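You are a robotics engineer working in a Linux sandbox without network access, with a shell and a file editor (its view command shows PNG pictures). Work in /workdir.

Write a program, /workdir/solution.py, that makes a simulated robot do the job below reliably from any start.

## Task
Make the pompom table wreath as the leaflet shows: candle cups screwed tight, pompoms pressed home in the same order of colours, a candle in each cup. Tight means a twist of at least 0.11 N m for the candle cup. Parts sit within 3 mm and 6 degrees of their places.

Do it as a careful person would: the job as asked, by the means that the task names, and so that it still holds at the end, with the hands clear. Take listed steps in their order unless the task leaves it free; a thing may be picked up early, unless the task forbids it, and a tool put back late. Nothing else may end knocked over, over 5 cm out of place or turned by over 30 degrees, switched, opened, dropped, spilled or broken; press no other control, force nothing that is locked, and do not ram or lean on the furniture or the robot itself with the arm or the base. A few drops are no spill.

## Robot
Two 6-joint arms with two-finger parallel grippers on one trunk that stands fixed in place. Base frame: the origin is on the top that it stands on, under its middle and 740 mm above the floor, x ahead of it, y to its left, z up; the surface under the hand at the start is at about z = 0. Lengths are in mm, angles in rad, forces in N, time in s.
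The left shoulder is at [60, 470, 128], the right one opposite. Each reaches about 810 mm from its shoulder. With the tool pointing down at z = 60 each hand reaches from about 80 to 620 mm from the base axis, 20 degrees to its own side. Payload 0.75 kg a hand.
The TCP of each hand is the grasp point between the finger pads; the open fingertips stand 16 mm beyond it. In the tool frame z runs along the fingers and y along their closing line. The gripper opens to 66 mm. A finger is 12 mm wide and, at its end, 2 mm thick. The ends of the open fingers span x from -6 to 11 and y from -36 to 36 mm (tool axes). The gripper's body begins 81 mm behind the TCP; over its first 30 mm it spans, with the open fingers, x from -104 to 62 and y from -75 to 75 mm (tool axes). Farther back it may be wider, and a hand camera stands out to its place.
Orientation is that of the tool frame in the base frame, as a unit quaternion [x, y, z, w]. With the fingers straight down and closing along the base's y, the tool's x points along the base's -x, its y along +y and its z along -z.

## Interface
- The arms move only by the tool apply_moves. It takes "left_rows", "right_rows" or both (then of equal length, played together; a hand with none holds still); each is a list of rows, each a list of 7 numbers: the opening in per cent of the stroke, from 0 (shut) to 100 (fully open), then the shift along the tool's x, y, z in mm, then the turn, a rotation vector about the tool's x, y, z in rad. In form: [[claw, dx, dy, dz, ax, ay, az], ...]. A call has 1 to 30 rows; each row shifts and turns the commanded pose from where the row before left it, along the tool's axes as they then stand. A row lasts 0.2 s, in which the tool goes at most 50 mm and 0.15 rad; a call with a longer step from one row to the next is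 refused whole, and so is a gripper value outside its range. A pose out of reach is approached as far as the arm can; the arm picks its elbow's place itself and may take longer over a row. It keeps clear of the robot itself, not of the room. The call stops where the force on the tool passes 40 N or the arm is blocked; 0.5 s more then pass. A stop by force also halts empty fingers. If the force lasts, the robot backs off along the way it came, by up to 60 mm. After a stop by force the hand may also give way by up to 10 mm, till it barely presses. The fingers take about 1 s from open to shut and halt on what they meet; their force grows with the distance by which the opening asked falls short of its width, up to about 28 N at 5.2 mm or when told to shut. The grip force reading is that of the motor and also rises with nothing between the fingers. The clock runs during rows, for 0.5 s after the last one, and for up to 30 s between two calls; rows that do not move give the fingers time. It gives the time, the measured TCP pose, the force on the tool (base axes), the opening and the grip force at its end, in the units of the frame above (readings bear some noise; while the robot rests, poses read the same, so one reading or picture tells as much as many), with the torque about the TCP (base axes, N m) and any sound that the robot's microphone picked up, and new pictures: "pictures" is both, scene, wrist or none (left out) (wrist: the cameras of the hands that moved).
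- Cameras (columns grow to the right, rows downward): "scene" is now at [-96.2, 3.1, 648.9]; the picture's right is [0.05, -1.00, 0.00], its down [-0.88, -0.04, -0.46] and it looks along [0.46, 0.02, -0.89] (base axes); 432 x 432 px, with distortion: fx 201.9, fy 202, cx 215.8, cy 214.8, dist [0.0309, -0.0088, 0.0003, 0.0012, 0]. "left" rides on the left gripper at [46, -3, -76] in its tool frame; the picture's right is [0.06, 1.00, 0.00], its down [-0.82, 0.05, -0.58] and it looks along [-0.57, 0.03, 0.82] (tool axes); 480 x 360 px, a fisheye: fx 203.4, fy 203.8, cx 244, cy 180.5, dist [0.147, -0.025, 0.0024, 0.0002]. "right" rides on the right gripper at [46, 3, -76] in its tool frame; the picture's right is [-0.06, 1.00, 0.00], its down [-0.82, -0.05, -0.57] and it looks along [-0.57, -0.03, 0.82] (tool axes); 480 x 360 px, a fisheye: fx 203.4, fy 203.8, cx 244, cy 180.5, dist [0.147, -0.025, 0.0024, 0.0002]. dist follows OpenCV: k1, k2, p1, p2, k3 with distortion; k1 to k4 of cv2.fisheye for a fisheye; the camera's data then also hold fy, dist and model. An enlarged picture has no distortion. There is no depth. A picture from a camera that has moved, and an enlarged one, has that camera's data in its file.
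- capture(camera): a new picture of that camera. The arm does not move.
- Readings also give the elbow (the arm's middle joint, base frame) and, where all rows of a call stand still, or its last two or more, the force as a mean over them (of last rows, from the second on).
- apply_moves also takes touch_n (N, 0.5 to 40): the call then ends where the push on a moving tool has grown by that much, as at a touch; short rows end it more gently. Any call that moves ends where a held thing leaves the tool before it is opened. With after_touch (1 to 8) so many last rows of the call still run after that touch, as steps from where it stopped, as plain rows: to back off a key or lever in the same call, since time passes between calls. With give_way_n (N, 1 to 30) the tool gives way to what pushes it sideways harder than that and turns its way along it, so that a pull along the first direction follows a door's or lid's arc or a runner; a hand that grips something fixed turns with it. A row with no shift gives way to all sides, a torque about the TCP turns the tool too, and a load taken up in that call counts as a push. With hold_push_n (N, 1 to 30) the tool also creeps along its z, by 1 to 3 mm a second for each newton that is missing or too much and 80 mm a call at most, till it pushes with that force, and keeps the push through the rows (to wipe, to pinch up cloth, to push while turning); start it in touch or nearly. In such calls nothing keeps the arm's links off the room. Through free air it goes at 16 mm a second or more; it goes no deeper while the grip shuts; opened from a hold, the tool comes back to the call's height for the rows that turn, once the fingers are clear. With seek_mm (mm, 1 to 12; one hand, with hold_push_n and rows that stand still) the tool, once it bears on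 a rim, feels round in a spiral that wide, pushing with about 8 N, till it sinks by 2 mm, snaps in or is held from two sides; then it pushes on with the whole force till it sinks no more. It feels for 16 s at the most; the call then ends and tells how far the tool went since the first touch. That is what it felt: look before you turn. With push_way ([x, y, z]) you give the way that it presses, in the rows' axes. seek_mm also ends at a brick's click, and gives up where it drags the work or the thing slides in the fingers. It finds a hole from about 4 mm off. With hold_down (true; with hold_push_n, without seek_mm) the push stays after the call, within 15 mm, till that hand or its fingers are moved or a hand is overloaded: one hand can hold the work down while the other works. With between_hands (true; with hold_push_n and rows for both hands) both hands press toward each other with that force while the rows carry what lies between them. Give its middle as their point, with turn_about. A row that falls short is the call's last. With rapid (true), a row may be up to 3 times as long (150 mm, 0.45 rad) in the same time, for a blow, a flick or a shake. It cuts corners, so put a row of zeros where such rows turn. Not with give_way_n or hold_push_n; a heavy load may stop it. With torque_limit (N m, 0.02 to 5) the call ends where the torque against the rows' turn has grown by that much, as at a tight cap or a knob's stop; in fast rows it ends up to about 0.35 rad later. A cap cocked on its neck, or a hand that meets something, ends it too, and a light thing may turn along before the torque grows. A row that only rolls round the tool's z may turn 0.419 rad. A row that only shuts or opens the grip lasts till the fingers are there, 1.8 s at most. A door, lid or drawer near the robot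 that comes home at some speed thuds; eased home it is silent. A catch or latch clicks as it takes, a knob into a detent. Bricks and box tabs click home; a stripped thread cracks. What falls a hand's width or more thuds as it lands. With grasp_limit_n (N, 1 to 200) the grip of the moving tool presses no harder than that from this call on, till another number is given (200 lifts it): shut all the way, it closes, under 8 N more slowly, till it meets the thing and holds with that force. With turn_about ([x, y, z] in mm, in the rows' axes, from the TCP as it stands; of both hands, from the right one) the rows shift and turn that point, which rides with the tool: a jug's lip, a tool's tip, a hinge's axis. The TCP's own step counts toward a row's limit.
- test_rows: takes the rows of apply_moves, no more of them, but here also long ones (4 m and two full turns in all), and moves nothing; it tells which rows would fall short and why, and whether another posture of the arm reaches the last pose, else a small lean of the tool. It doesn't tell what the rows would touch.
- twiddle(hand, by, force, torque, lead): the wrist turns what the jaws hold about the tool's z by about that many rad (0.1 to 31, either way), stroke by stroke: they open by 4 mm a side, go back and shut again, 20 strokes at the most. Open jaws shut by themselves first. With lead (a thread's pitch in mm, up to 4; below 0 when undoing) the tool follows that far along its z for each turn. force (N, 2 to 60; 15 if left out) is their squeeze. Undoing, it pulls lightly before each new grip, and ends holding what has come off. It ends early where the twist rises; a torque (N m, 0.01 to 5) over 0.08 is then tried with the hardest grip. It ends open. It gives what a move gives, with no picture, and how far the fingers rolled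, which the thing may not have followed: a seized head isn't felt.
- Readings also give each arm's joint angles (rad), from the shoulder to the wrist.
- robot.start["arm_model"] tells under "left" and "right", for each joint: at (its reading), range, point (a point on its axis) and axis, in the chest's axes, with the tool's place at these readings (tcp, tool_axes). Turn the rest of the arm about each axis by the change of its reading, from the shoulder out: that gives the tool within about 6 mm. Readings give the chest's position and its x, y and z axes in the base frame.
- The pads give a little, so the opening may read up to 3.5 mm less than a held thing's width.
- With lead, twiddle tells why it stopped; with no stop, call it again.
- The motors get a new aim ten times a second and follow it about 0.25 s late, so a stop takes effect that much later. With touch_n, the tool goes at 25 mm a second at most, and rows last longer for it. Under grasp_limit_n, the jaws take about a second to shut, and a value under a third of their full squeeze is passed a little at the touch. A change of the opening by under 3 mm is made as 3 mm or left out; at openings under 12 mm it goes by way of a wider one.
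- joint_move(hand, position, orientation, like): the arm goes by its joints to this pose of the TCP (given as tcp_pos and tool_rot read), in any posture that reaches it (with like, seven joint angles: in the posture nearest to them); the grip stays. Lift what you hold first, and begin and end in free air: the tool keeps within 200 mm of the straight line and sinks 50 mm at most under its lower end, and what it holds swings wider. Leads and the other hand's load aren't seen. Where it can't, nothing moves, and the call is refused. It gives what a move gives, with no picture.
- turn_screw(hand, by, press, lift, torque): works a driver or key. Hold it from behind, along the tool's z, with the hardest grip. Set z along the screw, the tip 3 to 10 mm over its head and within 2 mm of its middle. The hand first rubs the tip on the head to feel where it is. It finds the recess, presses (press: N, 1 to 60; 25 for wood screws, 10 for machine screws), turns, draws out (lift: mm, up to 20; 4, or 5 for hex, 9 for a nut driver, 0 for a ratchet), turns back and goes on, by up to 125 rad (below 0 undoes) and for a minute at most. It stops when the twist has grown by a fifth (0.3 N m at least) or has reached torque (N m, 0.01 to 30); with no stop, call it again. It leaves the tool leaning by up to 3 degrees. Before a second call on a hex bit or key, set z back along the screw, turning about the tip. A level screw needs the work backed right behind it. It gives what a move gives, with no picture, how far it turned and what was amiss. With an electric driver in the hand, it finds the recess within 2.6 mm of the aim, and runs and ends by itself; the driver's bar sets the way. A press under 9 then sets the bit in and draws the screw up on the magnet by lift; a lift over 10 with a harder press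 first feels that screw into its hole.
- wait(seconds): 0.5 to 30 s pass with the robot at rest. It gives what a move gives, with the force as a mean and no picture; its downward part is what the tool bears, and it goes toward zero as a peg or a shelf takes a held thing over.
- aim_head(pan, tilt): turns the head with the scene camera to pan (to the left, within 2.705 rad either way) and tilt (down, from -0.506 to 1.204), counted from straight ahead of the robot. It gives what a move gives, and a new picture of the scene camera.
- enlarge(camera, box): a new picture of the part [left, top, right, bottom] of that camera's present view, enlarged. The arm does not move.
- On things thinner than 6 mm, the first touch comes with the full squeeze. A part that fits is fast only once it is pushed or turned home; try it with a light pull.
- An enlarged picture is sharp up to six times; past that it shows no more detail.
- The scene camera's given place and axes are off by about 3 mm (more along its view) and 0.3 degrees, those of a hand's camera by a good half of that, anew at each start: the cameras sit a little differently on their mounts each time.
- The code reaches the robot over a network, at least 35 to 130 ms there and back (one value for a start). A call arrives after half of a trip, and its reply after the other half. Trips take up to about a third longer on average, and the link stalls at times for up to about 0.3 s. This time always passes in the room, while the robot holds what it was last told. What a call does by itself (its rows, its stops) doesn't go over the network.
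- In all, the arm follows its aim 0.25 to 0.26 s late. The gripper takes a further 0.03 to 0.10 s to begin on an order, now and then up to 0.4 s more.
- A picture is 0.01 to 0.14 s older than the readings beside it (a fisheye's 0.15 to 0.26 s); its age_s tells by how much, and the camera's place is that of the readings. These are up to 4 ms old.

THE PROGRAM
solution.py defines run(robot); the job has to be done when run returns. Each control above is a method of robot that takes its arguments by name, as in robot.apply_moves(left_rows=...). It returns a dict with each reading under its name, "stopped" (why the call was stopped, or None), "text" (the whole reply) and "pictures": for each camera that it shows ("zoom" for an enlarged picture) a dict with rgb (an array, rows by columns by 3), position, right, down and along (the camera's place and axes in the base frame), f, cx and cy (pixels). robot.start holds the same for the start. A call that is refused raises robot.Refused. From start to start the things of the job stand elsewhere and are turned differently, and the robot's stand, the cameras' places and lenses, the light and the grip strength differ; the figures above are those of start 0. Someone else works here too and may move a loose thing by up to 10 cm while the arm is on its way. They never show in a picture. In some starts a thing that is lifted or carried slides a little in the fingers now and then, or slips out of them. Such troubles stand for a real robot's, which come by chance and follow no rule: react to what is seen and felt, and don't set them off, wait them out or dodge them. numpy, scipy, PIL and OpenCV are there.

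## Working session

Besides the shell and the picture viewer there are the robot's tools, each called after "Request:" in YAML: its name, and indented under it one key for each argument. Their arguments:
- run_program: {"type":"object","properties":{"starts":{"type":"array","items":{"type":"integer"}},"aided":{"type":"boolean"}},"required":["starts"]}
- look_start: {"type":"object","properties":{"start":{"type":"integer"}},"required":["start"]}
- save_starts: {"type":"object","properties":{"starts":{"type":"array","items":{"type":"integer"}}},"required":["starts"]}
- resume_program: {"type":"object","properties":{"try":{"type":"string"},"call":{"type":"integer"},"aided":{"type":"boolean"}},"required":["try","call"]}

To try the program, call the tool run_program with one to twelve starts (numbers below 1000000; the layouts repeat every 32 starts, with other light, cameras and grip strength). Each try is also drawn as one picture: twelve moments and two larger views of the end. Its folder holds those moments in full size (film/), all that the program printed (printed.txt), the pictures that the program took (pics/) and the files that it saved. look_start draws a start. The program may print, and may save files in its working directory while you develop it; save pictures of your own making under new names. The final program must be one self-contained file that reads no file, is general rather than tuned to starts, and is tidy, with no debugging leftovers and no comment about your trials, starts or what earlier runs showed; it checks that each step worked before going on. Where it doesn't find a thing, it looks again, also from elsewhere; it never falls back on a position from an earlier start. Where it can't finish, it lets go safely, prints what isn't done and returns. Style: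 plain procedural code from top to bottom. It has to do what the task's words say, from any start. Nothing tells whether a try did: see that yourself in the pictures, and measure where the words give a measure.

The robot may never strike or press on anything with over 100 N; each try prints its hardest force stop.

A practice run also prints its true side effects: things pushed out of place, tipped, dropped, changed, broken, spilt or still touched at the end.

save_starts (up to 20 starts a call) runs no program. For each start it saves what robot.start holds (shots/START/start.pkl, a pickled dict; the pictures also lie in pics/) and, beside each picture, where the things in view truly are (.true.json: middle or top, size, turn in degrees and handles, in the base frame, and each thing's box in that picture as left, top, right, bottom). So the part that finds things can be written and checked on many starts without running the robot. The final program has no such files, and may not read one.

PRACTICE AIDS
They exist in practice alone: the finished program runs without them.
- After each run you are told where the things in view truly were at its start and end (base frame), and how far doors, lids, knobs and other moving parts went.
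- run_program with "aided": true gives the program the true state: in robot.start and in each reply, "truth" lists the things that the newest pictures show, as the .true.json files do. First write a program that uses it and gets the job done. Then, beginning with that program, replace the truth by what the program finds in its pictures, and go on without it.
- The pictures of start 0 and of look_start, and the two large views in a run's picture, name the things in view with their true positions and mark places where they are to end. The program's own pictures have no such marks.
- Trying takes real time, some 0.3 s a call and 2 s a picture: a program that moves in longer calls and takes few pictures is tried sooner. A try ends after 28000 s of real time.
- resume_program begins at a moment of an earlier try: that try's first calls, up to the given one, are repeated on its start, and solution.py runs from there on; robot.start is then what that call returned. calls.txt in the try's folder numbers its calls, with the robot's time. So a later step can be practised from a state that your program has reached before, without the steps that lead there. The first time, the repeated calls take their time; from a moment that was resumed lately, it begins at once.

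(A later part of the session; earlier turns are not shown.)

```bash
cd /workdir && cat src/a_geom.py src/b_move.py src/c_calib.py
```

```text
from types import SimpleNamespace

import cv2
import numpy as np
from scipy.linalg import block_diag
from scipy.spatial.transform import Rotation

UP = np.array([0.0, 0.0, 1.0])
SIDE = {"left": 1.0, "right": -1.0}

# The arm: link lengths and joint ranges (waist, shoulder, elbow, forearm, pitch, roll).
UPPER_ARM = np.array([60.0, 0.0, 300.0])
FOREARM = 300.0
HAND = 200.0
Q_LOW = np.array([-3.05, -1.81, 0.035, -3.05, -1.83, -3.05])
Q_HIGH = np.array([3.05, 1.22, 3.10, 3.05, 2.19, 3.05])
STRAIGHT_ELBOW = np.arctan2(UPPER_ARM[0], UPPER_ARM[2])
LIFT = np.array([0.0, 1.0, 0.0, 0.0, 0.0, 0.0])
STROKE = 66.0


def unit(v):
    v = np.asarray(v, float)
    return v / np.maximum(np.linalg.norm(v, axis=-1, keepdims=True), 1e-12)


def norm(v):
    return np.linalg.norm(v, axis=-1)


def turn(vector):
    return Rotation.from_rotvec(vector).as_matrix()


def turn_between(a, b):
    """Rotation vector that takes the frame a to the frame b."""
    return Rotation.from_matrix(b @ np.swapaxes(a, -1, -2)).as_rotvec()


def angle_between(a, b):
    return np.arccos(np.clip((unit(a) * unit(b)).sum(-1), -1, 1))


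def about_y(a):
    c, s, o = np.cos(a), np.sin(a), np.zeros_like(a)
    return np.stack([c, o, s, o, o + 1, o, -s, o, c], -1).reshape(np.shape(a) + (3, 3))


def about_z(a):
    c, s, o = np.cos(a), np.sin(a), np.zeros_like(a)
    return np.stack([c, -s, o, s, c, o, o, o, o + 1], -1).reshape(np.shape(a) + (3, 3))


def shoulder_of(hand):
    return np.array([60.0, 470.0 * SIDE[hand], 128.0])


def chain(hand, q):
    """Tool frame, TCP, elbow, wrist and joint axes for joint angles of shape (..., 6)."""
    q, s = np.asarray(q, float), SIDE[hand]
    waist = about_z(-s * q[..., 0])
    upper = waist @ about_y(q[..., 1])
    fore = upper @ about_y(q[..., 2])
    twisted = fore @ about_z(-s * q[..., 3])
    frame = twisted @ about_y(q[..., 4]) @ about_z(-s * q[..., 5])
    elbow = shoulder_of(hand) + upper @ UPPER_ARM
    wrist = elbow + FOREARM * fore[..., 2]
    axes = [-s * waist[..., 2], waist[..., 1], waist[..., 1], -s * fore[..., 2], twisted[..., 1], -s * frame[..., 2]]
    return frame, wrist + HAND * frame[..., 2], elbow, wrist, np.stack(axes, -2)


def jacobian(hand, q, point=None):
    _, tcp, elbow, wrist, axes = chain(hand, q)
    pivots = np.array([shoulder_of(hand)] * 2 + [elbow] + [wrist] * 3)
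    return np.r_[np.cross(axes, (tcp if point is None else point) - pivots).T, axes.T]


def solve_joints(hand, frame, tcp):
    """Joint angles with the elbow up and the wrist bent forward; NaN where out of reach."""
    s, upper = SIDE[hand], norm(UPPER_ARM)
    w = tcp - HAND * frame[..., 2] - shoulder_of(hand)
    out, heading = np.hypot(w[..., 0], w[..., 1]), np.arctan2(w[..., 1], w[..., 0])
    cosine = (out ** 2 + w[..., 2] ** 2 - upper ** 2 - FOREARM ** 2) / (2 * upper * FOREARM)
    knee = np.arccos(np.where(np.abs(cosine) <= 1, cosine, np.nan))
    lean = np.arctan2(out, w[..., 2]) - np.arctan2(FOREARM * np.sin(knee), upper + FOREARM * np.cos(knee))
    m = np.swapaxes(about_z(heading) @ about_y(lean + knee), -1, -2) @ frame
    return np.stack([-s * heading, lean - STRAIGHT_ELBOW, knee + STRAIGHT_ELBOW,
                     -s * np.arctan2(m[..., 1, 2], m[..., 0, 2]), np.arccos(np.clip(m[..., 2, 2], -1, 1)),
                     -s * np.arctan2(m[..., 2, 1], -m[..., 2, 0])], -1)


def weight_torque(hand, q):
    """Torque (N m) that the arm's own weight puts on each joint."""
    frame, _, elbow, wrist, axes = chain(hand, q)
    base = shoulder_of(hand)
    masses = [(0.8, (base + elbow) / 2), (0.7, (elbow + wrist) / 2), (0.9, wrist + 85 * frame[..., 2])]
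    torques = []
    for joint, (pivot, first) in enumerate([(base, 0), (base, 0), (elbow, 1), (wrist, 2), (wrist, 2), (wrist, 2)]):
        lever = sum(mass * (centre - pivot) for mass, centre in masses[first:])
        torques.append(0.00981 * (np.cross(lever, -UP) * axes[..., joint, :]).sum(-1))
    return np.stack(torques, -1)


def tool_frame(heading, tilt=0.0, lean=0.0):
    """Fingers down with the camera looking toward heading, then swung forward by tilt and sideways by lean."""
    heading, tilt, lean = np.broadcast_arrays(*[np.asarray(a, float) for a in (heading, tilt, lean)])
    sideways = about_z(np.array(-np.pi / 2)) @ about_y(lean) @ about_z(np.array(np.pi / 2))
    return about_z(heading) @ sideways @ about_y(np.pi - tilt)


# A view is a picture as the robot gives it, with the camera's true frame and place added.

def given_frame(picture):
    u, _, vt = np.linalg.svd(np.array([picture["right"], picture["down"], picture["along"]], float).T)
    return u @ vt


def project(view, points):
    c = (np.asarray(points, float) - view["eye"]) @ view["frame"]
    model, k = view.get("model"), view.get("dist")
    if model == "fisheye":
        radius = np.hypot(c[..., 0], c[..., 1]) + 1e-12
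        angle = np.arctan2(radius, c[..., 2])
        a2 = np.minimum(angle * angle, 3.0)
        scale = angle * (1 + a2 * (k[0] + a2 * (k[1] + a2 * (k[2] + a2 * k[3])))) / radius
        x, y = c[..., 0] * scale, c[..., 1] * scale
    else:
        depth = np.maximum(c[..., 2], 1e-3)
        x, y = c[..., 0] / depth, c[..., 1] / depth
        if model == "radial":
            r2 = np.minimum(x * x + y * y, 3.0)
            scale = 1 + r2 * (k[0] + r2 * (k[1] + r2 * k[4]))
            x, y = (x * scale + 2 * k[2] * x * y + k[3] * (r2 + 2 * x * x),
                    y * scale + k[2] * (r2 + 2 * y * y) + 2 * k[3] * x * y)
    return np.stack([view["f"] * x + view["cx"], view.get("fy", view["f"]) * y + view["cy"]], -1)


def rays(view, pixels):
    pixels = np.asarray(pixels, float)
    model, k = view.get("model"), view.get("dist")
    x = (pixels[..., 0] - view["cx"]) / view["f"]
    y = (pixels[..., 1] - view["cy"]) / view.get("fy", view["f"])
    if model == "fisheye":
        radius = np.hypot(x, y) + 1e-12
        angle = radius
        for _ in range(10):
            a2 = angle * angle
            angle = radius / (1 + a2 * (k[0] + a2 * (k[1] + a2 * (k[2] + a2 * k[3]))))
        local = np.stack([x / radius * np.sin(angle), y / radius * np.sin(angle), np.cos(angle)], -1)
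    else:
        x0, y0 = x, y
        for _ in range(8 if model == "radial" else 0):
            r2 = x * x + y * y
            scale = 1 + r2 * (k[0] + r2 * (k[1] + r2 * k[4]))
            x, y = ((x0 - 2 * k[2] * x * y - k[3] * (r2 + 2 * x * x)) / scale,
                    (y0 - k[2] * (r2 + 2 * y * y) - 2 * k[3] * x * y) / scale)
        local = unit(np.stack([x, y, np.ones_like(x)], -1))
    return local @ view["frame"].T


def at_height(view, pixels, z):
    ray = rays(view, pixels)
    return view["eye"] + ray * ((z - view["eye"][2]) / np.minimum(ray[..., 2], -1e-6))[..., None]


def sample(image, pixels):
    """Image values at pixel places of any shape; zero outside the image."""
    pixels = np.asarray(pixels, np.float32)
    flat = np.clip(pixels.reshape(-1, 2), -9, 9999)
    padded = np.zeros((-(-len(flat) // 256) * 256, 2), np.float32)
    padded[:len(flat)] = flat
    grid = padded.reshape(-1, 256, 2)
    values = cv2.remap(image, grid[..., 0], grid[..., 1], cv2.INTER_LINEAR)
    return values.reshape((-1,) + image.shape[2:])[:len(flat)].reshape(pixels.shape[:-1] + image.shape[2:])


def in_picture(view, pixels, border=2):
    rows, columns = view["rgb"].shape[:2]
    return ((pixels[..., 0] > border) & (pixels[..., 0] < columns - 1 - border)
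            & (pixels[..., 1] > border) & (pixels[..., 1] < rows - 1 - border))


# ---------------------------------------------------------------------------------------------------------------------
# Moving an arm. Its error model is a vector: joint zeros, hand camera shift and turn, base shift, flex under the
# arm's weight, and the play that the joints have taken up in the present posture.

ZEROS, EYE_SHIFT, EYE_TURN, BASE_SHIFT, FLEX, PLAY = (slice(0, 6), slice(6, 9), slice(9, 12), slice(12, 15),
                                                       slice(15, 18), slice(18, 24))
ERROR_SPREAD = np.array([0.025, 0.025, 0.025, 0.06, 0.04, 0.06] + [1.5] * 3 + [0.003] * 3 + [4.0, 4.0, 1.5]
                        + [0.001, 0.002, 0.008] + [0.0006, 0.0006, 0.0008, 0.0015, 0.0012, 0.0015])
SAG = np.array([0.0, 2.9, 2.3, 12.0, 12.0, 0.0]) / 1000
GIVE = np.array([7.5, 2.9, 2.3, 18.0, 12.0, 40.0]) / 1000
FRICTION = np.array([4.0, 12.5, 5.0, 2.5, 3.5, 4.5]) / 1000


class Trouble(Exception):
    """A step did not go as planned."""


def make_arm(robot, hand):
    arm = SimpleNamespace(robot=robot, hand=hand, error=np.zeros(24), spread=np.diag(ERROR_SPREAD ** 2), q=None,
                          aim=None, claw=100.0, load=None, misses=0, blind=0, parked=False, snapped=False,
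                          lens=robot.start["pictures"][hand])
    take_reading(arm, robot.start)
    frame, tcp = chain(hand, arm.q)[:2]
    arm.mount_frame = frame.T @ given_frame(arm.lens)
    arm.mount = frame.T @ (np.array(arm.lens["position"]) - tcp)
    return arm


def take_reading(arm, reply):
    """Joint angles from the joint and pose readings together, which is finer than either."""
    hand = arm.hand
    q = np.delete(np.array(reply[hand + "_joint angles"], float), 2)
    frame, tcp = chain(hand, q)[:2]
    miss = np.r_[reply[hand + "_tcp_pos"] - tcp,
                 turn_between(frame, Rotation.from_quat(reply[hand + "_tool_rot"]).as_matrix())]
    weight = np.array([10.0] * 3 + [1600.0] * 3)
    rows = np.r_[jacobian(hand, q) * weight[:, None], 1600 * np.eye(6)]
    q = q + np.linalg.lstsq(rows, np.r_[miss * weight, np.zeros(6)], rcond=None)[0]
    if arm.q is not None:
        keep = np.ones(24)
        keep[PLAY] = np.exp(-norm(q - arm.q) / 0.3)
        arm.error = arm.error * keep
        arm.spread = arm.spread * np.outer(keep, keep) + np.diag((1 - keep ** 2) * ERROR_SPREAD ** 2)
    arm.q, arm.reply = q, reply
    arm.width = reply[hand + "_gripper_width"]
    arm.snapped |= any(line.startswith("heard") and "snap" in line for line in reply.get("text", "").splitlines())


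def joint_error(arm, q, error):
    flex = np.r_[0.0, error[FLEX], error[FLEX][-1], 0.0]
    return error[ZEROS] + error[PLAY] + flex * weight_torque(arm.hand, q)


def tool_pose(arm, q=None, error=None):
    """Where the tool truly is at these joint readings."""
    q, error = arm.q if q is None else q, arm.error if error is None else error
    frame, tcp = chain(arm.hand, q + joint_error(arm, q, error))[:2]
    return frame, tcp + error[BASE_SHIFT]


def place_of(arm, point):
    frame, tcp = tool_pose(arm)
    return tcp + frame @ point


def joints_for(arm, frame, tcp):
    """The joint readings at which the tool truly has this pose."""
    q = solve_joints(arm.hand, frame, tcp - arm.error[BASE_SHIFT])
    return q - joint_error(arm, q, arm.error)


def rest_aim(arm, q):
    return q - SAG * weight_torque(arm.hand, q)


def sync_aim(arm):
    """Give the arm a known aim at its present pose."""
    frame, tcp = chain(arm.hand, rest_aim(arm, arm.q))[:2]
    like = np.insert(arm.q, 2, 0.0)
    reply = arm.robot.joint_move(hand=arm.hand, position=tcp.tolist(),
                                 orientation=Rotation.from_matrix(frame).as_quat().tolist(), like=like.tolist())
    arm.aim = frame, tcp
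    take_reading(arm, reply)


def send_rows(arm, rows, aim, **options):
    """Play rows that end at a commanded pose. Any stop but at an asked-for torque is trouble."""
    arm.claw, arm.parked = rows[-1][0], False
    size = -(-len(rows) // -(-len(rows) // 30))
    for first in range(0, len(rows), size):
        take_reading(arm, arm.robot.apply_moves(**{arm.hand + "_rows": rows[first:first + size]}, **options))
        stop = arm.reply["stopped"]
        if stop:
            arm.aim = chain(arm.hand, arm.q)[:2]
            if "torque grew" in stop:
                return
            raise Trouble(stop)
    arm.aim = aim


def play_aims(arm, aims):
    """Send the arm through these joint aims, in as few rows as their steps allow."""
    if not np.isfinite(aims).all():
        raise Trouble("a pose is out of reach")
    rows, (frame, tcp) = [], arm.aim
    for next_frame, next_tcp in zip(*chain(arm.hand, np.asarray(aims))[:2]):
        shift, swing = next_tcp - tcp, turn_between(frame, next_frame)
        parts = int(max(norm(shift) / 49, norm(swing) / 0.148)) + 1
        for _ in range(parts):
            rows.append([arm.claw] + (frame.T @ shift / parts).tolist() + (frame.T @ swing / parts).tolist())
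            frame = turn(swing / parts) @ frame
        frame, tcp = next_frame, next_tcp
    send_rows(arm, rows, (frame, tcp))


def friction_aims(arm, points):
    """Aims that bring the joints to these readings in turn, each joint led by its friction."""
    aims, lead, previous = [], np.zeros(6), arm.q
    for q in points:
        lead, previous = np.clip(lead + (q - previous) / 0.002, -1, 1), q
        aims.append(rest_aim(arm, q) + FRICTION * lead)
    return aims


def pass_through(arm, points, trust):
    """Bring the joints to these readings in turn; a share of the miss at the end is put down to the aim."""
    aims = friction_aims(arm, points)
    play_aims(arm, aims)
    arm.aim = chain(arm.hand, aims[-1] + trust * np.clip(arm.q - points[-1], -0.012, 0.012))[:2]


def follow(arm, path, speed=1.0):
    """Follow a dense joint path, easing in and out."""
    path = np.vstack([arm.q, path])
    if not np.isfinite(path).all():
        raise Trouble("a pose is out of reach")
    frames, tcps = chain(arm.hand, path)[:2]
    effort = np.maximum.reduce([norm(np.diff(tcps, axis=0)) / 42, norm(turn_between(frames[:-1], frames[1:])) / 0.135,
                                np.abs(np.diff(path, axis=0)).max(1) / 0.2]) / speed + 1e-9
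    done = np.r_[0, np.cumsum(effort)]
    steps = np.r_[0.5, np.ones(int(done[-1])), 0.5, 0.2] if done[-1] > 0.4 else np.array([0.7, 0.3])
    marks = np.cumsum(steps) / steps.sum() * done[-1]
    pass_through(arm, np.stack([np.interp(marks, done, path[:, j]) for j in range(6)], -1), 0.4)


def go_straight(arm, frame, tcp, speed=1.0):
    now_frame, now_tcp = tool_pose(arm)
    swing = turn_between(now_frame, frame)
    count = int(max(norm(tcp - now_tcp) / 8, norm(swing) / 0.05)) + 1
    part = np.arange(1, count + 1)[:, None] / count
    follow(arm, joints_for(arm, turn(part * swing) @ now_frame, now_tcp + part * (tcp - now_tcp)), speed)


def push_along(arm, frame, point, spots, forces):
    """Take a point of the tool over these spots, the soft joints bent just so that it presses straight down."""
    points = joints_for(arm, np.broadcast_to(frame, (len(spots), 3, 3)), np.array(spots) - frame @ point)
    frame, tcp = chain(arm.hand, arm.q)[:2]
    downward = -jacobian(arm.hand, arm.q, tcp + frame @ point)[2] / 1000
    play_aims(arm, friction_aims(arm, points + np.outer(forces, GIVE * downward)))


def rise(arm, height, speed=0.6):
    """Go straight up, as far as the reach allows and on by the shoulder alone."""
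    frame, tcp = tool_pose(arm)
    heights = np.linspace(0, height, int(height / 5) + 2)
    path = joints_for(arm, np.broadcast_to(frame, (len(heights), 3, 3)), tcp + heights[:, None] * UP)
    fine = ((path > Q_LOW + 0.05) & (path < Q_HIGH - 0.05)).all(1) & (path[:, 2] > STRAIGHT_ELBOW + 0.15)
    path = np.vstack([arm.q, path[1:][np.cumprod(fine[1:]) > 0]])
    left = height - heights[len(path) - 1]
    follow(arm, np.vstack([path, path[-1] - LIFT * left / norm((tcp - shoulder_of(arm.hand))[:2])]), speed)


def roll(arm, angle, lead=0.0, **options):
    """Turn the tool about its own axis, advancing by the lead for each turn."""
    count, (frame, tcp) = int(abs(angle) / 0.41) + 1, arm.aim
    advance = lead * angle / (2 * np.pi)
    send_rows(arm, [[arm.claw, 0, 0, advance / count, 0, 0, angle / count]] * count,
              (frame @ about_z(np.array(angle)), tcp + advance * frame[:, 2]), **options)


def claw_for(width):
    return float(np.clip(100 * width / STROKE, 0, 100))


def set_claw(arm, width):
    """Open the fingers to a width in mm, or shut them with 0."""
    send_rows(arm, [[claw_for(width), 0, 0, 0, 0, 0, 0]], arm.aim)


def close_in(arm, frame, tcp, point=(0, 0, 0), within=0.7):
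    """Come down to a pose from just above it, each joint the same way every time, till a point of the tool lands well."""
    goal, above = [joints_for(arm, frame, tcp + z * UP) for z in (0, 3)]
    way = np.where(goal > above, 1, -1) * np.maximum(np.abs(goal - above), 0.005)
    for _ in range(3):
        pass_through(arm, goal - np.outer([1, 1, 0.5, 0.15, 0], way), 1.0)
        miss = tcp + frame @ point - place_of(arm, point)
        dbg("close", miss, (arm.q - goal) * 1000)
        touches = arm.reply[arm.hand + "_force"][2] > 10
        if miss[2] < (-3.5 if touches else -18):
            raise Trouble("the hand is blocked")
        if touches or norm(miss[:2]) < within and abs(miss[2]) < 1.3:
            return


# ---------------------------------------------------------------------------------------------------------------------
# The kit's board, in its own axes: the origin under the ring's middle, x away from the robot.

BOARD_TOP, RING_TOP, RACK_TOP, STAND_TOP = 9.0, 31.0, 28.0, 33.0
RING_RADIUS, RING_INNER, RING_OUTER = 118.0, 91.0, 145.0
CHAMFER = 1.2
PLACE_ANGLES = np.radians(22.5 * np.arange(16))
PLACES = np.c_[RING_RADIUS * np.cos(PLACE_ANGLES), RING_RADIUS * np.sin(PLACE_ANGLES), np.full(16, RING_TOP)]
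STUDS = [2, 6, 10, 14]
HOLES = [place for place in range(16) if place not in STUDS]
RING_HOLES = PLACES[HOLES]
RACK_HOLES = np.array([[x, y, RACK_TOP] for y in (205, 280, -205, -280) for x in (-115, -40, 35)])
STAND_HOLES = np.array([[x, y, STAND_TOP] for y in (365, -365) for x in (-90, 10)])
# Blocks, each as its middle, its half sizes and its top: the mat, racks and stands, and what stands around the board.
BLOCKS = ([((7.5, 0), (182.5, 440), BOARD_TOP)] + [((-40, y), (95, 20), RACK_TOP) for y in (205, 280, -205, -280)]
          + [((-40, y), (75, 25), STAND_TOP) for y in (365, -365)])
CLUTTER = [((297, 351), (101, 139), 72), ((326, 320), (72, 90), 125), ((0, 900), (600, 210), 250), ((0, -900), (600, 210), 250)]
LEAFLET = np.array([[200, -214, 0], [200, 214, 0], [355, 214, 258], [355, -214, 258]], float)
# The leaflet's steps in their order, each with its places on the ring.
STEPS = {"cup": STUDS, "green": [3, 7, 11, 15], "red": [12, 4, 8, 0], "silver": [1, 5, 9, 13], "candle": STUDS}


def on_board(world, points):
    return np.asarray(points, float) @ about_z(np.array(world.yaw)).T + world.origin


def on_ring(ring, points):
    return np.asarray(points, float) @ about_z(np.array(ring[2])).T + [ring[0], ring[1], 0]


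def all_holes(world, ring):
    """The middles of the dark spots that the holes make, which lie a little below their rims."""
    return np.r_[on_ring(ring, RING_HOLES) - CHAMFER * UP, on_board(world, RACK_HOLES) - 0.6 * UP]


def to_board(world, points):
    return (np.asarray(points, float) - world.origin) @ about_z(np.array(world.yaw))


def plan_grid(middle, half, step, z):
    """Points of a level patch, as an image whose columns run along x and rows along y."""
    xs = middle[0] + np.arange(-half[0], half[0] + step / 2, step)
    ys = middle[1] + np.arange(-half[1], half[1] + step / 2, step)
    return np.stack(np.broadcast_arrays(xs[None, :], ys[:, None], np.array(float(z))), -1)


def disc(radius):
    return cv2.getStructuringElement(cv2.MORPH_ELLIPSE, (2 * int(radius) + 1,) * 2)


def find_holes(view, middle, half):
    """Pixel places of the small dark round spots in the wood, looked for in a plan of the picture."""
    step = 0.75
    grid = plan_grid(middle, half, step, RING_TOP)
    plan = cv2.GaussianBlur(sample(view["rgb"], project(view, grid)).astype(np.float32), (0, 0), 1.0)
    red = plan[..., 0]
    around = cv2.morphologyEx(red, cv2.MORPH_CLOSE, np.ones((19, 19), np.uint8))
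    wood = (red > 1.3 * plan[..., 2]) & (plan[..., 1] > 0.62 * red) & (red > 60)
    _, labels, stats, _ = cv2.connectedComponentsWithStats((red < 0.78 * around).astype(np.uint8))
    found = []
    for label, (x, y, w, h, area) in enumerate(stats):
        if not (14 < area < 150 and max(w, h) < 17 and 6 <= x < red.shape[1] - w - 6 and 6 <= y < red.shape[0] - h - 6):
            continue
        box = slice(y - 6, y + h + 6), slice(x - 6, x + w + 6)
        core = cv2.dilate((labels[box] == label).astype(np.uint8), disc(2))
        rim = cv2.dilate(core, disc(3)) > core
        level = np.median(red[box][rim]) + 1e-3
        weight = np.clip(1 - red[box] / level - 0.08, 0, 0.25) * core
        if wood[box][rim].mean() > 0.97 and red[box][rim].min() > 0.75 * level and weight.sum() > 3:
            found.append(np.tensordot(weight, grid[box], 2) / weight.sum())
    found = np.reshape(found, (-1, 3))
    found = found[unit(view["eye"] - found)[:, 2] > 0.38]
    return project(view, found)


def hand_view(arm, picture, error=None):
    error = arm.error if error is None else error
    frame, tcp = tool_pose(arm, error=error)
    return dict(picture, frame=frame @ arm.mount_frame @ turn(error[EYE_TURN]),
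                eye=tcp + frame @ (arm.mount + error[EYE_SHIFT]), tool=(frame, tcp, arm.width))


def rough_pairs(seen, model):
    """Pair seen hole places with the model's, allowing for a shift, turn and stretch of the whole plan."""
    seen, model = seen[:, 0] + 1j * seen[:, 1], model[:, 0] + 1j * model[:, 1]
    best = (0, None)
    near = np.argwhere(np.abs(seen[:, None] - model) < 50)
    for i, j in near:
        for k, m in near:
            if k <= i or abs(seen[k] - seen[i]) < 80:
                continue
            stretch = (model[m] - model[j]) / (seen[k] - seen[i])
            if abs(stretch - 1) < 0.2:
                gaps = np.abs((model[j] + stretch * (seen - seen[i]))[:, None] - model)
                score = np.clip(1 - (gaps.min(1) / 9) ** 2, 0, 1).sum() - 3 * abs(stretch - 1)
                if score > best[0]:
                    best = (score, gaps)
    if best[0] < 4.5:
        return np.zeros((0, 2), int)
    return np.c_[np.arange(len(seen)), best[1].argmin(1)][best[1].min(1) < 9]


def fit_errors(predict, error, spread, pixels, noise):
    """Iterated Kalman step: the error vector for which the predicted pixel places are the seen ones."""
    estimate, weight = error, np.ones(len(pixels))
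    steps = np.sqrt(np.diag(spread)) * 0.01 + 1e-7
    for _ in range(4):
        here = predict(estimate)
        slope = np.stack([(predict(estimate + d) - here).ravel() / d.sum() for d in np.diag(steps)], -1)
        gain = spread @ slope.T @ np.linalg.inv(slope @ spread @ slope.T + np.diag(np.repeat(noise ** 2 / weight, 2)))
        estimate = error + gain @ ((pixels - here).ravel() + slope @ (estimate - error))
        misses = norm(predict(estimate) - pixels)
        weight = 1 / (1 + (misses / (3 * noise)) ** 2) ** 2
    return estimate, (np.eye(len(error)) - gain @ slope) @ spread, misses


def learn_from(world, arm, picture):
    """Refine the arm's error model and the ring's place on the holes in a hand picture; gives the true view."""
    view = hand_view(arm, picture)
    model = all_holes(world, world.ring)
    model[[HOLES.index(place) for _, place in world.placed if place in HOLES]] = 1e4
    rough = np.trace(arm.spread[ZEROS, ZEROS]) > 0.1 * (ERROR_SPREAD[ZEROS] ** 2).sum()
    pixels = find_holes(view, world.origin, (200, 350))
    seen = at_height(view, pixels, RING_TOP - 2)
    if rough:
        pairs = rough_pairs(seen, model)
    else:
        gaps = norm(seen[:, None, :2] - model[:, :2])
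        pairs = np.c_[np.arange(len(seen)), gaps.argmin(1)][gaps.min(1) < 12]
    view["holes"] = {}
    if len(pairs):
        def predict(both):
            return project(hand_view(arm, picture, both[3:]), all_holes(world, both[:3])[pairs[:, 1]])

        both, spread, misses = fit_errors(predict, np.r_[world.ring, arm.error], block_diag(world.ring_spread, arm.spread),
                                          pixels[pairs[:, 0]], 0.3)
        if np.median(misses) < 0.8:
            world.ring, world.ring_spread, arm.error, arm.spread = both[:3], spread[:3, :3], both[3:], spread[3:, 3:]
            view = hand_view(arm, picture)
            view["holes"] = {int(j): pixels[i] for (i, j), miss in zip(pairs, misses) if miss < 2}
        dbg("learn", arm.hand, len(pixels), len(pairs), np.median(misses), misses.max(), "pre", norm(seen[pairs[:, 0], :2] - model[pairs[:, 1], :2]).mean(), 'ring', world.ring * [1, 1, 57.3])
    return view


def ring_touched(world):
    world.ring_spread = world.ring_spread + np.diag([2.0, 2.0, 0.015]) ** 2


def look(world, arm):
    take_reading(arm, arm.robot.wait(seconds=0.5))
    view = learn_from(world, arm, arm.robot.capture(camera=arm.hand)["pictures"][arm.hand])
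    keep("look", view)
    return view


def zoom(robot, camera, view, points):
    """An enlarged picture of the part of a camera's view that holds these points."""
    pixels, size = project(view, points), np.array(view["rgb"].shape[1::-1])
    half = np.clip(np.ptp(pixels, axis=0).max() / 2 + 6, 36, size.min() / 2)
    middle = np.clip((pixels.min(0) + pixels.max(0)) / 2, half, size - half)
    box = np.round(np.r_[middle - half, middle + half]).astype(int).tolist()
    return robot.enlarge(camera=camera, box=box)["pictures"]["zoom"]


def zoom_hand(arm, points):
    view = hand_view(arm, zoom(arm.robot, arm.hand, hand_view(arm, arm.lens), points))
    keep("zoom", view)
    return view


def scene_view(world, picture, error=None):
    error = world.scene_error if error is None else error
    return dict(picture, frame=turn(error[:3]) @ given_frame(picture), eye=np.array(picture["position"]) + error[3:])


def zoom_scene(world, points):
    view = scene_view(world, zoom(world.robot, "scene", world.scene, points))
    keep("scene", view)
    return view


def find_board(world):
    """Find the ring in the scene picture, take the board's axes from its holes and true up the scene camera."""
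    world.scene_error = np.zeros(6)
    picture = world.robot.capture(camera="scene")["pictures"]["scene"]
    world.scene = scene_view(world, picture)
    step = 4.0
    grid = plan_grid((400, 0), (400, 600), step, RING_TOP)
    plan = sample(picture["rgb"], project(world.scene, grid)).astype(np.float32) + 8
    radius = step * np.hypot(*np.mgrid[-42:43, -42:43])
    band = ((radius > RING_INNER) & (radius < RING_OUTER)).astype(np.float32)
    beside = ((radius > RING_INNER - 35) & (radius < RING_OUTER + 18)) * (1 - band)
    score = cv2.filter2D(np.log(plan[..., 0] / plan[..., 2]), -1, band / band.sum() - beside / beside.sum())
    world.origin, world.yaw = grid[np.unravel_index(score.argmax(), score.shape)] * [1, 1, 0], 0.0
    close = zoom_scene(world, on_board(world, PLACES * [1.15, 1.15, 1]))
    seen = at_height(close, find_holes(close, world.origin, (150, 150)), RING_TOP)[:, :2]
    seen = seen[np.abs(norm(seen - world.origin[:2]) - RING_RADIUS) < 12]
    if len(seen) < 7:
        return False
    world.origin[:2] = np.linalg.lstsq(np.c_[2 * seen, np.ones(len(seen))], (seen ** 2).sum(1), rcond=None)[0][:2]
    angles = np.arctan2(*(seen - world.origin[:2]).T[::-1])
    rough = np.angle(np.exp(4j * angles).sum()) / 4
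    world.yaw = rough + np.angle(np.exp(16j * (angles - rough)).sum()) / 16
    world.ring, world.ring_spread = np.r_[world.origin[:2], world.yaw], np.diag([0.2, 0.2, 0.001]) ** 2
    model = all_holes(world, world.ring)
    views = [close] + [zoom_scene(world, on_board(world, RACK_HOLES[part])) for part in (slice(6), slice(6, 12))]
    points, directions = [], []
    for view in views:
        pixels = find_holes(view, world.origin, (150, 320))
        gaps = norm(at_height(view, pixels, RING_TOP - 2)[:, None, :2] - model[:, :2])
        points += list(model[gaps.argmin(1)][gaps.min(1) < 9])
        directions += list(rays(view, pixels)[gaps.min(1) < 9])
    pixels = project(close, close["eye"] + np.array(directions))
    spread = np.diag(np.array([0.006] * 3 + [5.0] * 3) ** 2)
    world.scene_error, _, misses = fit_errors(lambda e: project(scene_view(world, close, e), points), np.zeros(6), spread,
                                              pixels, 0.4)
    world.scene = scene_view(world, picture)
    dbg("board", world.origin, world.yaw, len(points), np.median(misses), misses.max(), world.scene_error * [57, 57, 57, 1, 1, 1])
    return np.median(misses) < 1.2
```

```bash
cd /workdir && cat src/d_see.py
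```

```text
# ---------------------------------------------------------------------------------------------------------------------
# Seeing the parts. A thing has a kind, a centre and an axis that points to its foot or peg. A shape is a radius and
# the stretch that it takes up along that axis; a ball takes up none.

COLOURS = ("green", "red", "silver")
BALL = 21.3
PEG_END = 37.5
SHAPES = {"cup": (15.4, -15.5, 15.0), "rim": (15.3, -15.5, -15.0), "candle": (11.0, -50.0, 50.0),
          "peg": (3.0, 22.0, PEG_END), "green": (21.5, 0.0, 0.0), "red": (21.9, 0.0, 0.0), "silver": (22.2, 0.0, 0.0)}
# From close by, a hand's camera sees the tufts too, and the glow at a candle's edge.
CLOSE_SHAPES = dict(SHAPES, green=(22.05, 0.0, 0.0), red=(22.1, 0.0, 0.0), silver=(22.55, 0.0, 0.0), candle=(11.18, -50.0, 50.0))
CANDLE_SEAT = RING_TOP + 11
FINGER = np.array([[-74, -38, 33, 44], [-55, -31, 31, 29], [-40, -27, 27, 25], [-20, -19, 19, 15], [0, -7, 12, 7],
                   [16, -3, 8, 2]], float)  # z, lowest and highest x, thickness


def spread_directions(count):
    z, angles = np.linspace(-1, 1, count), 2.399963 * np.arange(count)
    return np.c_[np.sqrt(1 - z * z) * np.cos(angles), np.sqrt(1 - z * z) * np.sin(angles), z]


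DIRECTIONS = spread_directions(2400)


def make_thing(kind, centre, axis=-UP, votes=0.0):
    """Votes are the evidence so far for the way that it points."""
    return SimpleNamespace(kind=kind, centre=np.array(centre, float), axis=np.array(axis, float), votes=votes, clarity=0.0)


def seat_of(world, kind, place):
    """The part as it sits at its place on the ring."""
    height = {"cup": 15.5, "candle": CANDLE_SEAT - RING_TOP + 50}.get(kind, BALL + 1)
    return make_thing(kind, on_ring(world.ring, PLACES[place]) + height * UP)


def mouth_of(world, kind, place):
    """Where the end of a part first meets its stud, hole or cup."""
    return on_ring(world.ring, PLACES[place]) + {"cup": 10, "candle": 31}.get(kind, 0) * UP


def all_things(world):
    return world.things + [seat_of(world, kind, place) for kind, place in world.placed]


def ramp(x, low, high):
    return np.clip((x - low) / (high - low), 0, 1)


def finger_section(z):
    return [np.interp(z, FINGER[:, 0], FINGER[:, k]) for k in (1, 2, 3)]


def in_sight(view, points):
    """Whether points are in the picture and clear of the fingers of the hand that took it."""
    pixels = project(view, points)
    seen = in_picture(view, pixels) & (unit(points - view["eye"]) @ view["frame"][:, 2] > 0.52)
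    if "covered" in view:
        seen &= sample(view["covered"], pixels) == 0
    if "tool" in view:
        frame, tcp, width = view["tool"]
        eye, ray = (view["eye"] - tcp) @ frame, (points - view["eye"]) @ frame
        depth = np.linspace(-60, 17, 15)
        along = eye + ray[..., None, :] * ((depth - eye[2]) / np.maximum(ray[..., None, 2], 1e-3))[..., None]
        low, high, thick = finger_section(depth)
        out = np.abs(along[..., 1]) - width / 2
        seen &= ~((out > -2) & (out < thick + 2) & (along[..., 0] > low - 2) & (along[..., 0] < high + 2)
                  & (depth < eye[2] + ray[..., None, 2])).any(-1)
    return seen


def log_colours(view, near):
    per_mm = view["f"] / norm(near - view["eye"])
    return np.log(cv2.GaussianBlur(view["rgb"].astype(np.float32), (0, 0), max(0.6, 0.2 * per_mm)) + 10)


def colour_map(view, kind, near):
    """How much each pixel looks like this kind of part, from 0 to 1; near gives the picture's scale."""
    logs = log_colours(view, near)
    light, redder, bluer = logs[..., 1], logs[..., 0] - logs[..., 1], logs[..., 2] - logs[..., 1]
    warmth = redder - bluer
    if kind == "red":
        return ramp(redder, 0.3, 0.6) * ramp(bluer, -0.55, -0.35)
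    if kind == "green":
        return ramp(-redder, 0.1, 0.3) * ramp(-bluer, 0.05, 0.2)
    if kind == "cup":
        return ramp(-bluer, 0.42, 0.68) * ramp(redder, -0.05, 0.08)
    if kind == "dull brass":
        return ramp(-bluer, 0.1, 0.3) * ramp(redder, -0.05, 0.08) * ramp(light, 4.9, 4.6)
    if kind == "rim":
        return ramp(-bluer - 1.5 * redder, 0.1, 0.5) * ramp(redder, -0.05, 0.08)
    if kind == "peg":
        return ramp(warmth, 0.17, 0.42) * ramp(redder, 0.55, 0.4) * ramp(redder, 0.0, 0.08) * ramp(-bluer, 0.75, 0.6)
    if kind == "candle":
        plain = warmth[(np.abs(warmth) < 0.3) & (light > 4.4)]
        white = np.percentile(plain, 75) if plain.size > 1000 else 0.1
        return ramp(warmth - min(white, 0.18), 0.0, 0.05) * ramp(warmth, 0.42, 0.32) * ramp(light, 4.7, 4.95)
    per_mm = view["f"] / norm(near - view["eye"])
    shrink = min(1.0, 2.0 / per_mm)
    small = cv2.resize(view["rgb"][..., 1], None, fx=shrink, fy=shrink, interpolation=cv2.INTER_AREA)
    smooth = cv2.medianBlur(small, 5 if per_mm < 1.2 else 7).astype(np.float32)
    speckle = np.abs(cv2.GaussianBlur(small.astype(np.float32), (0, 0), 0.5) - smooth) / (smooth + 40)
    speckle = cv2.GaussianBlur(np.minimum(speckle, 0.06), (0, 0), 1.2)
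    floor = np.percentile(speckle, 40)
    speckle = cv2.resize(ramp(speckle, floor + 0.006, floor + 0.02), light.shape[::-1], interpolation=cv2.INTER_LINEAR)
    return speckle * ramp(np.abs(redder) + np.abs(bluer), 0.4, 0.27) * ramp(light, 3.8, 4.1)


def circle_points(centre, axis, radius, count):
    """Points round an axis; centre, axis and radius may be stacked."""
    first = unit(np.cross(axis, [0.31, 0.59, 0.75]))[..., None, :]
    second = np.cross(np.asarray(axis)[..., None, :], first)
    angles = np.arange(count)[:, None] * 2 * np.pi / count
    return np.asarray(centre)[..., None, :] + radius * (np.cos(angles) * first + np.sin(angles) * second)


def outline(view, shape, centre, axis, count=80):
    """Points of a shape that lie on its outline in a view, evenly spread."""
    radius, low, high = shape
    if low == high:
        sight, part = centre - view["eye"], min(radius / norm(centre - view["eye"]), 0.9)
        return circle_points(centre - sight * part ** 2, unit(sight), radius * np.sqrt(1 - part ** 2), count)
    cloud = circle_points(centre + np.outer([low, high], axis), axis, radius, 48).reshape(-1, 3)
    hull = cloud[cv2.convexHull(project(view, cloud).astype(np.float32), returnPoints=False)[:, 0]]
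    hull = np.r_[hull, hull[:1]]
    along = np.r_[0, np.cumsum(norm(np.diff(project(view, hull), axis=0)))]
    marks = np.linspace(0, along[-1], count, endpoint=False)
    return np.stack([np.interp(marks, along, hull[:, k]) for k in range(3)], -1)


def hidden_by_ball(view, centre, points, margin):
    ray = unit(points - view["eye"])
    return norm(np.cross(centre - view["eye"], ray)) < BALL + margin


def wax_map(view, centre, axis):
    """How much each pixel has the tint of a candle that is about here, rather than that of what is beside it."""
    logs = log_colours(view, centre)
    tints, body = logs[..., ::2] - logs[..., 1:2], centre + np.outer(np.arange(-20, 41, 5), axis)
    other = norm(tints - np.median(sample(tints, project(view, body)), 0))
    side = 18 * unit(np.cross(axis, centre - view["eye"]))
    contrast = np.clip(np.median(sample(other, project(view, np.r_[body[6:] + side, body[6:] - side]))), 0.06, 0.17)
    return ramp(other, 0.9 * contrast, 0.2 * contrast)


def edge_layers(view, kind, centre, axis):
    """The shapes of a kind of part, each with an image that steps down at its outline."""
    if kind == "candle":
        return [(kind, wax_map(view, centre, axis))]
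    image = colour_map(view, kind, centre)
    if kind != "cup":
        return [(kind, image)]
    layers = [(kind, 0.4 * image + 0.6 * np.maximum(image, colour_map(view, "dull brass", centre)))]
    return layers + [("rim", colour_map(view, "rim", centre))] * bool(unit(centre - view["eye"]) @ axis > 0.5)


def find_edges(view, name, image, centre, axis, reach, floor):
    """Outline points of a shape with their normals, the gaps to the edges seen, their strengths and which are in view."""
    points = outline(view, (CLOSE_SHAPES if "tool" in view else SHAPES)[name], centre, axis)
    sight = unit(points - view["eye"])
    normals = unit(np.cross(np.roll(points, -1, 0) - np.roll(points, 1, 0), sight))
    normals *= np.sign((normals * (points - points.mean(0))).sum())
    offsets = np.arange(-reach - 1.5, reach + 1.51, 0.125)
    strips = points + np.cross(normals, sight) * np.array([-0.7, 0, 0.7])[:, None, None]
    total = np.cumsum(sample(image, project(view, strips[:, :, None] + normals[:, None] * offsets[:, None])).mean(0), 1)
    steps, offsets = (2 * total[:, 12:-12] - total[:, :-24] - total[:, 24:]) / 12, offsets[12:-12] + 0.0625
    best = (steps * np.exp(-0.25 * (offsets / reach) ** 2)).argmax(1)
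    usable = in_sight(view, points + normals * np.maximum(offsets[best] + 1.5, 0)[:, None]) & (points[:, 2] > floor)
    if name == "peg":
        usable &= ~hidden_by_ball(view, centre, points, 2.0)
    return points, normals, offsets[best], ramp(steps[np.arange(len(best)), best], 0.15, 0.45) * usable, usable


def fit_outline(view, layers, centre, axis, shift, swing, floor=-99.0, reaches=(7, 4, 2.5, 1.5, 1.5)):
    """Fit a part's outline to the edges in a view. The rows of shift and swing are the ways in which it may be off.

    Gives the centre, the axis and the share of the outline that lies on an edge."""
    ways = block_diag(np.reshape(shift, (-1, 3)), np.reshape(swing, (-1, 3)))
    amounts, share = np.zeros(len(ways)), 0.0
    here, facing = centre, axis
    for reach in reaches:
        edges = [find_edges(view, name, image, here, facing, reach, floor) for name, image in layers]
        points, normals, gaps, strength, usable = [np.concatenate(part) for part in zip(*edges)]
        slopes = np.c_[normals, np.cross(points - here, normals)] @ ways.T
        change = np.zeros(len(ways))
        for scale in (2 * reach, reach, reach * 0.7):
            weight = strength / (1 + ((gaps - slopes @ change) / scale) ** 2) ** 2
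            change = np.linalg.solve(slopes.T * weight @ slopes + np.eye(len(ways)), slopes.T * weight @ gaps - amounts)
        amounts = amounts + change
        fewest = 12 if layers[0][0] == "peg" else 30
        share = (strength * (np.abs(gaps - slopes @ change) < 1.5)).sum() / max(usable.sum(), fewest)
        moved = amounts @ ways
        here, facing = centre + moved[:3], turn(moved[3:]) @ axis
    return here, facing, share


def match_shape(view, image, shape, centres, axes):
    """For many poses at once, how well the shape covers a patch of the colour map and leaves its surroundings free."""
    radius, low, high = shape
    sight = unit(centres - view["eye"])
    across = circle_points(np.zeros(3), sight, 1.0, 20)
    axes = np.broadcast_to(axes, centres.shape)[:, None]
    middle = centres[:, None] + axes * (low + high) / 2
    if low == high:
        reach = radius * across
    else:
        along = (across * axes).sum(-1, keepdims=True)
        reach = radius * unit(across - along * axes) * np.tanh(4 * np.sqrt(1.001 - along ** 2))
        reach = reach + axes * (high - low) / 2 * np.tanh(2.5 * along)
    rim = middle + reach
    means = []
    for points in (np.concatenate([rim - 0.25 * radius * across, middle + 0.4 * reach], 1), rim + (2 + 0.1 * radius) * across):
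        seen = in_sight(view, points)
        means.append((sample(image, project(view, points)) * seen).sum(1) / np.maximum(seen.sum(1), 0.5 * seen.shape[1]))
    return means[0] - 0.8 * means[1]


def ground_under(world, points, radius=0.0):
    """Height at which a ball of this radius has its centre when it rests on the board at these places."""
    local = to_board(world, points)[..., :2]
    gaps = [(norm(np.maximum(np.abs(local - middle) - half, 0)), top) for middle, half, top in BLOCKS]
    gaps.append((np.maximum(np.abs(norm(points[..., :2] - world.ring[:2]) - RING_RADIUS) - 27, 0), RING_TOP))
    heights = [np.where(gap <= radius, top + np.sqrt(np.maximum(radius ** 2 - gap ** 2, 0)), radius) for gap, top in gaps]
    return np.max(heights, 0)


def on_table(world, points):
    """Whether a part can lie here: on the table, and neither in the tub, on the leaflet nor on an arm's base."""
    x, y = np.moveaxis(to_board(world, points)[..., :2], -1, 0)
    bases = np.minimum(*[norm(points[..., :2] - shoulder_of(hand)[:2]) for hand in SIDE])
    return ((np.abs(y) < 600) & (x < 390) & (points[..., 0] > -80) & ((x < 195) | (y < -220) | (y > 500))
            & (bases > 105) & (norm(points[..., :2]) > 60))


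def band_sign(view, centre, axis):
    """Evidence that a lying cup's foot, which has a slightly wider band, is where the axis says."""
    points, normals, gaps, strength, _ = find_edges(view, *edge_layers(view, "cup", centre, axis)[0], centre, axis, 2.0, -99)
    along, flanks = (points - centre) @ axis, normals @ np.cross(axis, centre - view["eye"])
    sides = strength * (np.abs(normals @ axis) < 0.3) * (np.abs(np.abs(along) - 9) < 3.5)
    weights = np.array([sides * (flank * flanks > 0) * (way * along > 0) for flank in (1, -1) for way in (1, -1)])
    if weights.sum(1).min() < 1 or abs(axis[2]) > 0.5 or view["f"] < 2.5 * norm(centre - view["eye"]):
        return 0.0
    return np.clip(weights @ gaps / weights.sum(1) @ [1, -1, 1, -1], -1.2, 1.2)


def mouth_sign(view, centre, axis):
    """Evidence that a cup's foot is where the axis says: above 0 if so, below 0 if it is the other way round."""
    facing = unit(view["eye"] - centre) @ -axis
    end = centre - 15.5 * np.sign(facing) * axis
    light = np.log(view["rgb"][..., 1].astype(np.float32) + 10)
    rim, inside = [sample(light, project(view, circle_points(end, axis, radius, 24))) for radius in (13.6, 9.0)]
    return np.clip(np.median(rim - inside) / 0.15 - 1, -1, 1) * np.sign(facing) * ramp(abs(facing), 0.2, 0.5)


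def settle_ball(world, view, centre):
    """Move a ball along its line of sight to where it rests on something and still has about the size seen."""
    ray = unit(centre - view["eye"])
    distance = norm(centre - view["eye"])
    slides = np.arange(-45.0, 45.0, 0.5)
    places = centre + slides[:, None] * ray
    spread = 1 + 0.025 * distance
    seats = np.r_[on_board(world, RACK_HOLES) + BALL * UP, on_ring(world.ring, RING_HOLES) + (BALL + 1) * UP]
    resting = np.minimum(np.abs(places[:, 2] - ground_under(world, places, BALL)) + 1.5,
                         norm(places[:, None] - seats).min(1) / 2)
    return places[((slides / spread) ** 2 + (resting / 1.5) ** 2).argmin()]


def flame_sign(view, centre, axis):
    """Evidence that a candle's foot is where the axis says."""
    ends = centre + np.array([[-63, -60, -57], [63, 60, 57]])[..., None] * axis
    flames = np.where(in_sight(view, ends), sample(colour_map(view, "peg", centre), project(view, ends)), 0.4).mean(1)
    return flames[0] - flames[1]


def peg_votes(view, centre, axes):
    """For each of these directions, the evidence that a ball's peg points that way."""
    logs, wood = log_colours(view, centre), colour_map(view, "peg", centre)
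    sight = unit(centre - view["eye"])
    side = unit(np.cross(axes, sight))[:, None]
    ahead = np.cross(sight, side)
    stations = centre + np.array([25.0, 28.0, 31.0, 33.5, 36.0])[:, None] * axes[:, None]
    tips = centre + PEG_END * axes[:, None] + ahead * 2.5 * np.abs(axes @ sight)[:, None, None]
    inner = np.concatenate([stations + 1.5 * side, stations - 1.5 * side, tips - 1.3 * ahead], 1)
    outer = np.concatenate([stations + 4.8 * side, stations - 4.8 * side, tips + 1.8 * ahead], 1)
    inner_pixels = project(view, inner)
    contrast = norm(sample(logs, inner_pixels) - sample(logs, project(view, outer)))
    evidence = sample(wood, inner_pixels) * ramp(contrast, 0.06, 0.3)
    behind = hidden_by_ball(view, centre, inner, 1.0) & ((inner - centre) @ sight > 0)
    evidence = (evidence - 0.4) * (in_sight(view, outer) & ~behind)
    return 2 * np.minimum(evidence[:, :5], evidence[:, 5:10]).sum(1) + 4 * evidence[:, 10]


def vote_on_axis(world, view, thing):
    """Add what a view tells about the way a resting thing points."""
    if thing.kind in COLOURS:
        thing.votes = 0.6 * thing.votes + peg_votes(view, thing.centre, DIRECTIONS)
        tips = thing.centre + PEG_END * DIRECTIONS
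        odds = thing.votes - 0.7 * np.clip(ground_under(world, tips) - tips[:, 2], 0, 6) - ramp(DIRECTIONS[:, 2], 0.1, 0.7)
        if norm(all_holes(world, world.ring) + (BALL + 1.5) * UP - thing.centre).min() < 5:
            odds[0] = thing.votes[0] + 8
        elif thing.centre[2] > BOARD_TOP + PEG_END - 2:
            odds[0] += 4
        thing.axis = DIRECTIONS[odds.argmax()]
    else:
        signs = (mouth_sign, band_sign) if thing.kind == "cup" else (flame_sign,)
        thing.votes = 0.6 * thing.votes + sum(sign(view, thing.centre, thing.axis) for sign in signs)
        if thing.votes < -1.2 * abs(thing.axis[2]):
            thing.axis, thing.votes = -thing.axis, -thing.votes


def fit_thing(world, view, thing):
    """Refine a resting thing on one view; gives the thing and how much of its outline fits."""
    layers = edge_layers(view, thing.kind, thing.centre, thing.axis)
    if thing.kind in COLOURS:
        centre, _, share = fit_outline(view, layers, thing.centre, thing.axis, 12 * np.eye(3), [])
        return make_thing(thing.kind, settle_ball(world, view, centre), thing.axis, thing.votes), share
    around = ground_under(world, circle_points(thing.centre, UP, 17, 8))
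    level = thing.kind == "candle" or np.ptp(around) == 0
    swing = np.diag([0.002, 0.002, 0.3] if level else [0.04, 0.04, 0.3])
    floor = thing.centre[2] - 23.5 if thing.kind == "candle" and thing.axis[2] < -0.5 else -99
    centre, axis, share = fit_outline(view, layers, thing.centre, thing.axis, np.diag([8, 8, 0.1 if level else 0.8]), swing, floor)
    return make_thing(thing.kind, centre, axis, thing.votes), share


def shows_candle(view, candle, wood):
    """Whether a standing candle's pale body is seen just above its seat; wood is a point of bare wood near it."""
    side = unit(np.cross(candle.centre - view["eye"], UP))
    body = (candle.centre + np.arange(-16, 9, 4)[:, None, None] * UP + np.array([-5, 0, 5])[:, None] * side).reshape(-1, 3)
    logs = log_colours(view, candle.centre)
    here, bare = [sample(logs, project(view, points)) for points in (body[in_sight(view, body)], circle_points(wood, UP, 12, 12))]
    bare = bare[np.argsort(bare[:, 0] - bare[:, 2])[-3]]
    warmth = (here[:, 0] - here[:, 2]) / (bare[0] - bare[2])
    return ((warmth > 0.05) & (warmth < 0.72) & (here[:, 1] > bare[1] - 0.4)).sum() > 0.6 * len(body)


def resting_poses(world, kind, places):
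    """The centres and axes with which a part may rest at these places."""
    radius, _, half = SHAPES[kind]
    flat = places * [1, 1, 0]
    if kind in COLOURS:
        return [(flat + ground_under(world, places, BALL)[:, None] * UP, -UP)]
    ground = ground_under(world, places)[:, None]
    foot = ground if kind == "cup" else np.where(ground == RING_TOP, CANDLE_SEAT, np.minimum(ground, BOARD_TOP))
    turns = np.arange(0, np.pi, np.pi / (8 if kind == "cup" else 16))
    return [(flat + (foot + half) * UP, -UP)] + [(flat + (ground + radius) * UP, np.array([np.cos(a), np.sin(a), 0]))
                                                 for a in turns]


def judge_guess(world, view, kind, score, centre, axis):
    """Fit a guessed part to a view and set its clarity, which stays 0 where there is no such part."""
    thing, share = fit_thing(world, view, make_thing(kind, centre, axis))
    if share > 0.35 and (kind != "candle" or abs(flame_sign(view, thing.centre, thing.axis)) > 0.3):
        thing.clarity = score + share
        if kind == "cup":
            mouth = mouth_sign(view, thing.centre, thing.axis)
            thing.clarity += 0.25 + 0.4 * mouth if axis[2] else 0.1 * abs(mouth)
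    return thing


def with_feet(view, image, near):
    """A pompom's colour map with the wooden feet that face the camera filled in."""
    small, large = [np.ones((int(mm * view["f"] / norm(near - view["eye"])) | 1,) * 2, np.uint8) for mm in (8, 24)]
    solid = cv2.morphologyEx(cv2.morphologyEx(image, cv2.MORPH_OPEN, small), cv2.MORPH_CLOSE, large)
    return np.maximum(image, solid * colour_map(view, "peg", near))


def find_kind(world, view, kind, places):
    image = colour_map(view, kind, places.mean(0))
    if kind in COLOURS:
        image = with_feet(view, image, places.mean(0))
    smeared = cv2.blur(image, (15, 15) if kind != "candle" else (7, 7))
    guesses, found = [], []
    for centres, axis in resting_poses(world, kind, places):
        centres = centres[sample(smeared, project(view, centres)) > (0.6 if kind in ("candle", "silver") else 0.25)]
        centres = centres[on_table(world, centres + axis * SHAPES[kind][1]) & on_table(world, centres - axis * SHAPES[kind][1])]
        if len(centres):
            scores = match_shape(view, image, SHAPES[kind], centres, axis)
            guesses += [(score, centre, axis) for score, centre in zip(scores, centres) if score > 0.5]
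    guesses.sort(key=lambda guess: -guess[0])
    while guesses:
        score, centre, axis = guesses[0]
        ray = unit(centre - view["eye"])
        others = np.array([guess[1] for guess in guesses]) - centre
        if kind == "candle":
            along = unit(axis - ray * (axis @ ray))
            others = others - along * np.clip(others @ along, -50, 50)[:, None]
        gaps = norm(np.cross(others, ray))
        rivals = [guess for guess, gap in zip(guesses, gaps) if gap < 14 and guess[2][2] != axis[2] and kind == "cup"]
        fits = [judge_guess(world, view, kind, *guess) for guess in guesses[:1] + rivals[:1]]
        found += sorted([fit for fit in fits if fit.clarity > 0], key=lambda fit: -fit.clarity)[:1]
        guesses = [guess for guess, gap in zip(guesses, gaps) if gap > 22]
    return found


def cover_up(world, view):
    """The view without the leaflet and the known candles, which would be taken for other things."""
    covered = np.zeros(view["rgb"].shape[:2], np.uint8)
    edges = [on_board(world, np.linspace(LEAFLET, np.roll(LEAFLET, -1, 0), 20, axis=1).reshape(-1, 3))]
    edges += [outline(view, (12.5, -70, 30), thing.centre, thing.axis) for thing in all_things(world) if thing.kind == "candle"]
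    for edge in edges:
        edge = edge[unit(edge - view["eye"]) @ view["frame"][:, 2] > 0.2]
        if len(edge) > 2:
            cv2.fillPoly(covered, [np.round(project(view, edge)).astype(np.int32)], 1)
    return dict(view, covered=covered)


def find_things(world, view, middle, half, kinds=("cup",) + COLOURS):
    """The parts that a view shows within a patch of the table."""
    places, view = plan_grid(middle, half, 4.0, 30).reshape(-1, 3), cover_up(world, view)
    return [thing for kind in kinds for thing in find_kind(world, view, kind, places)]
```

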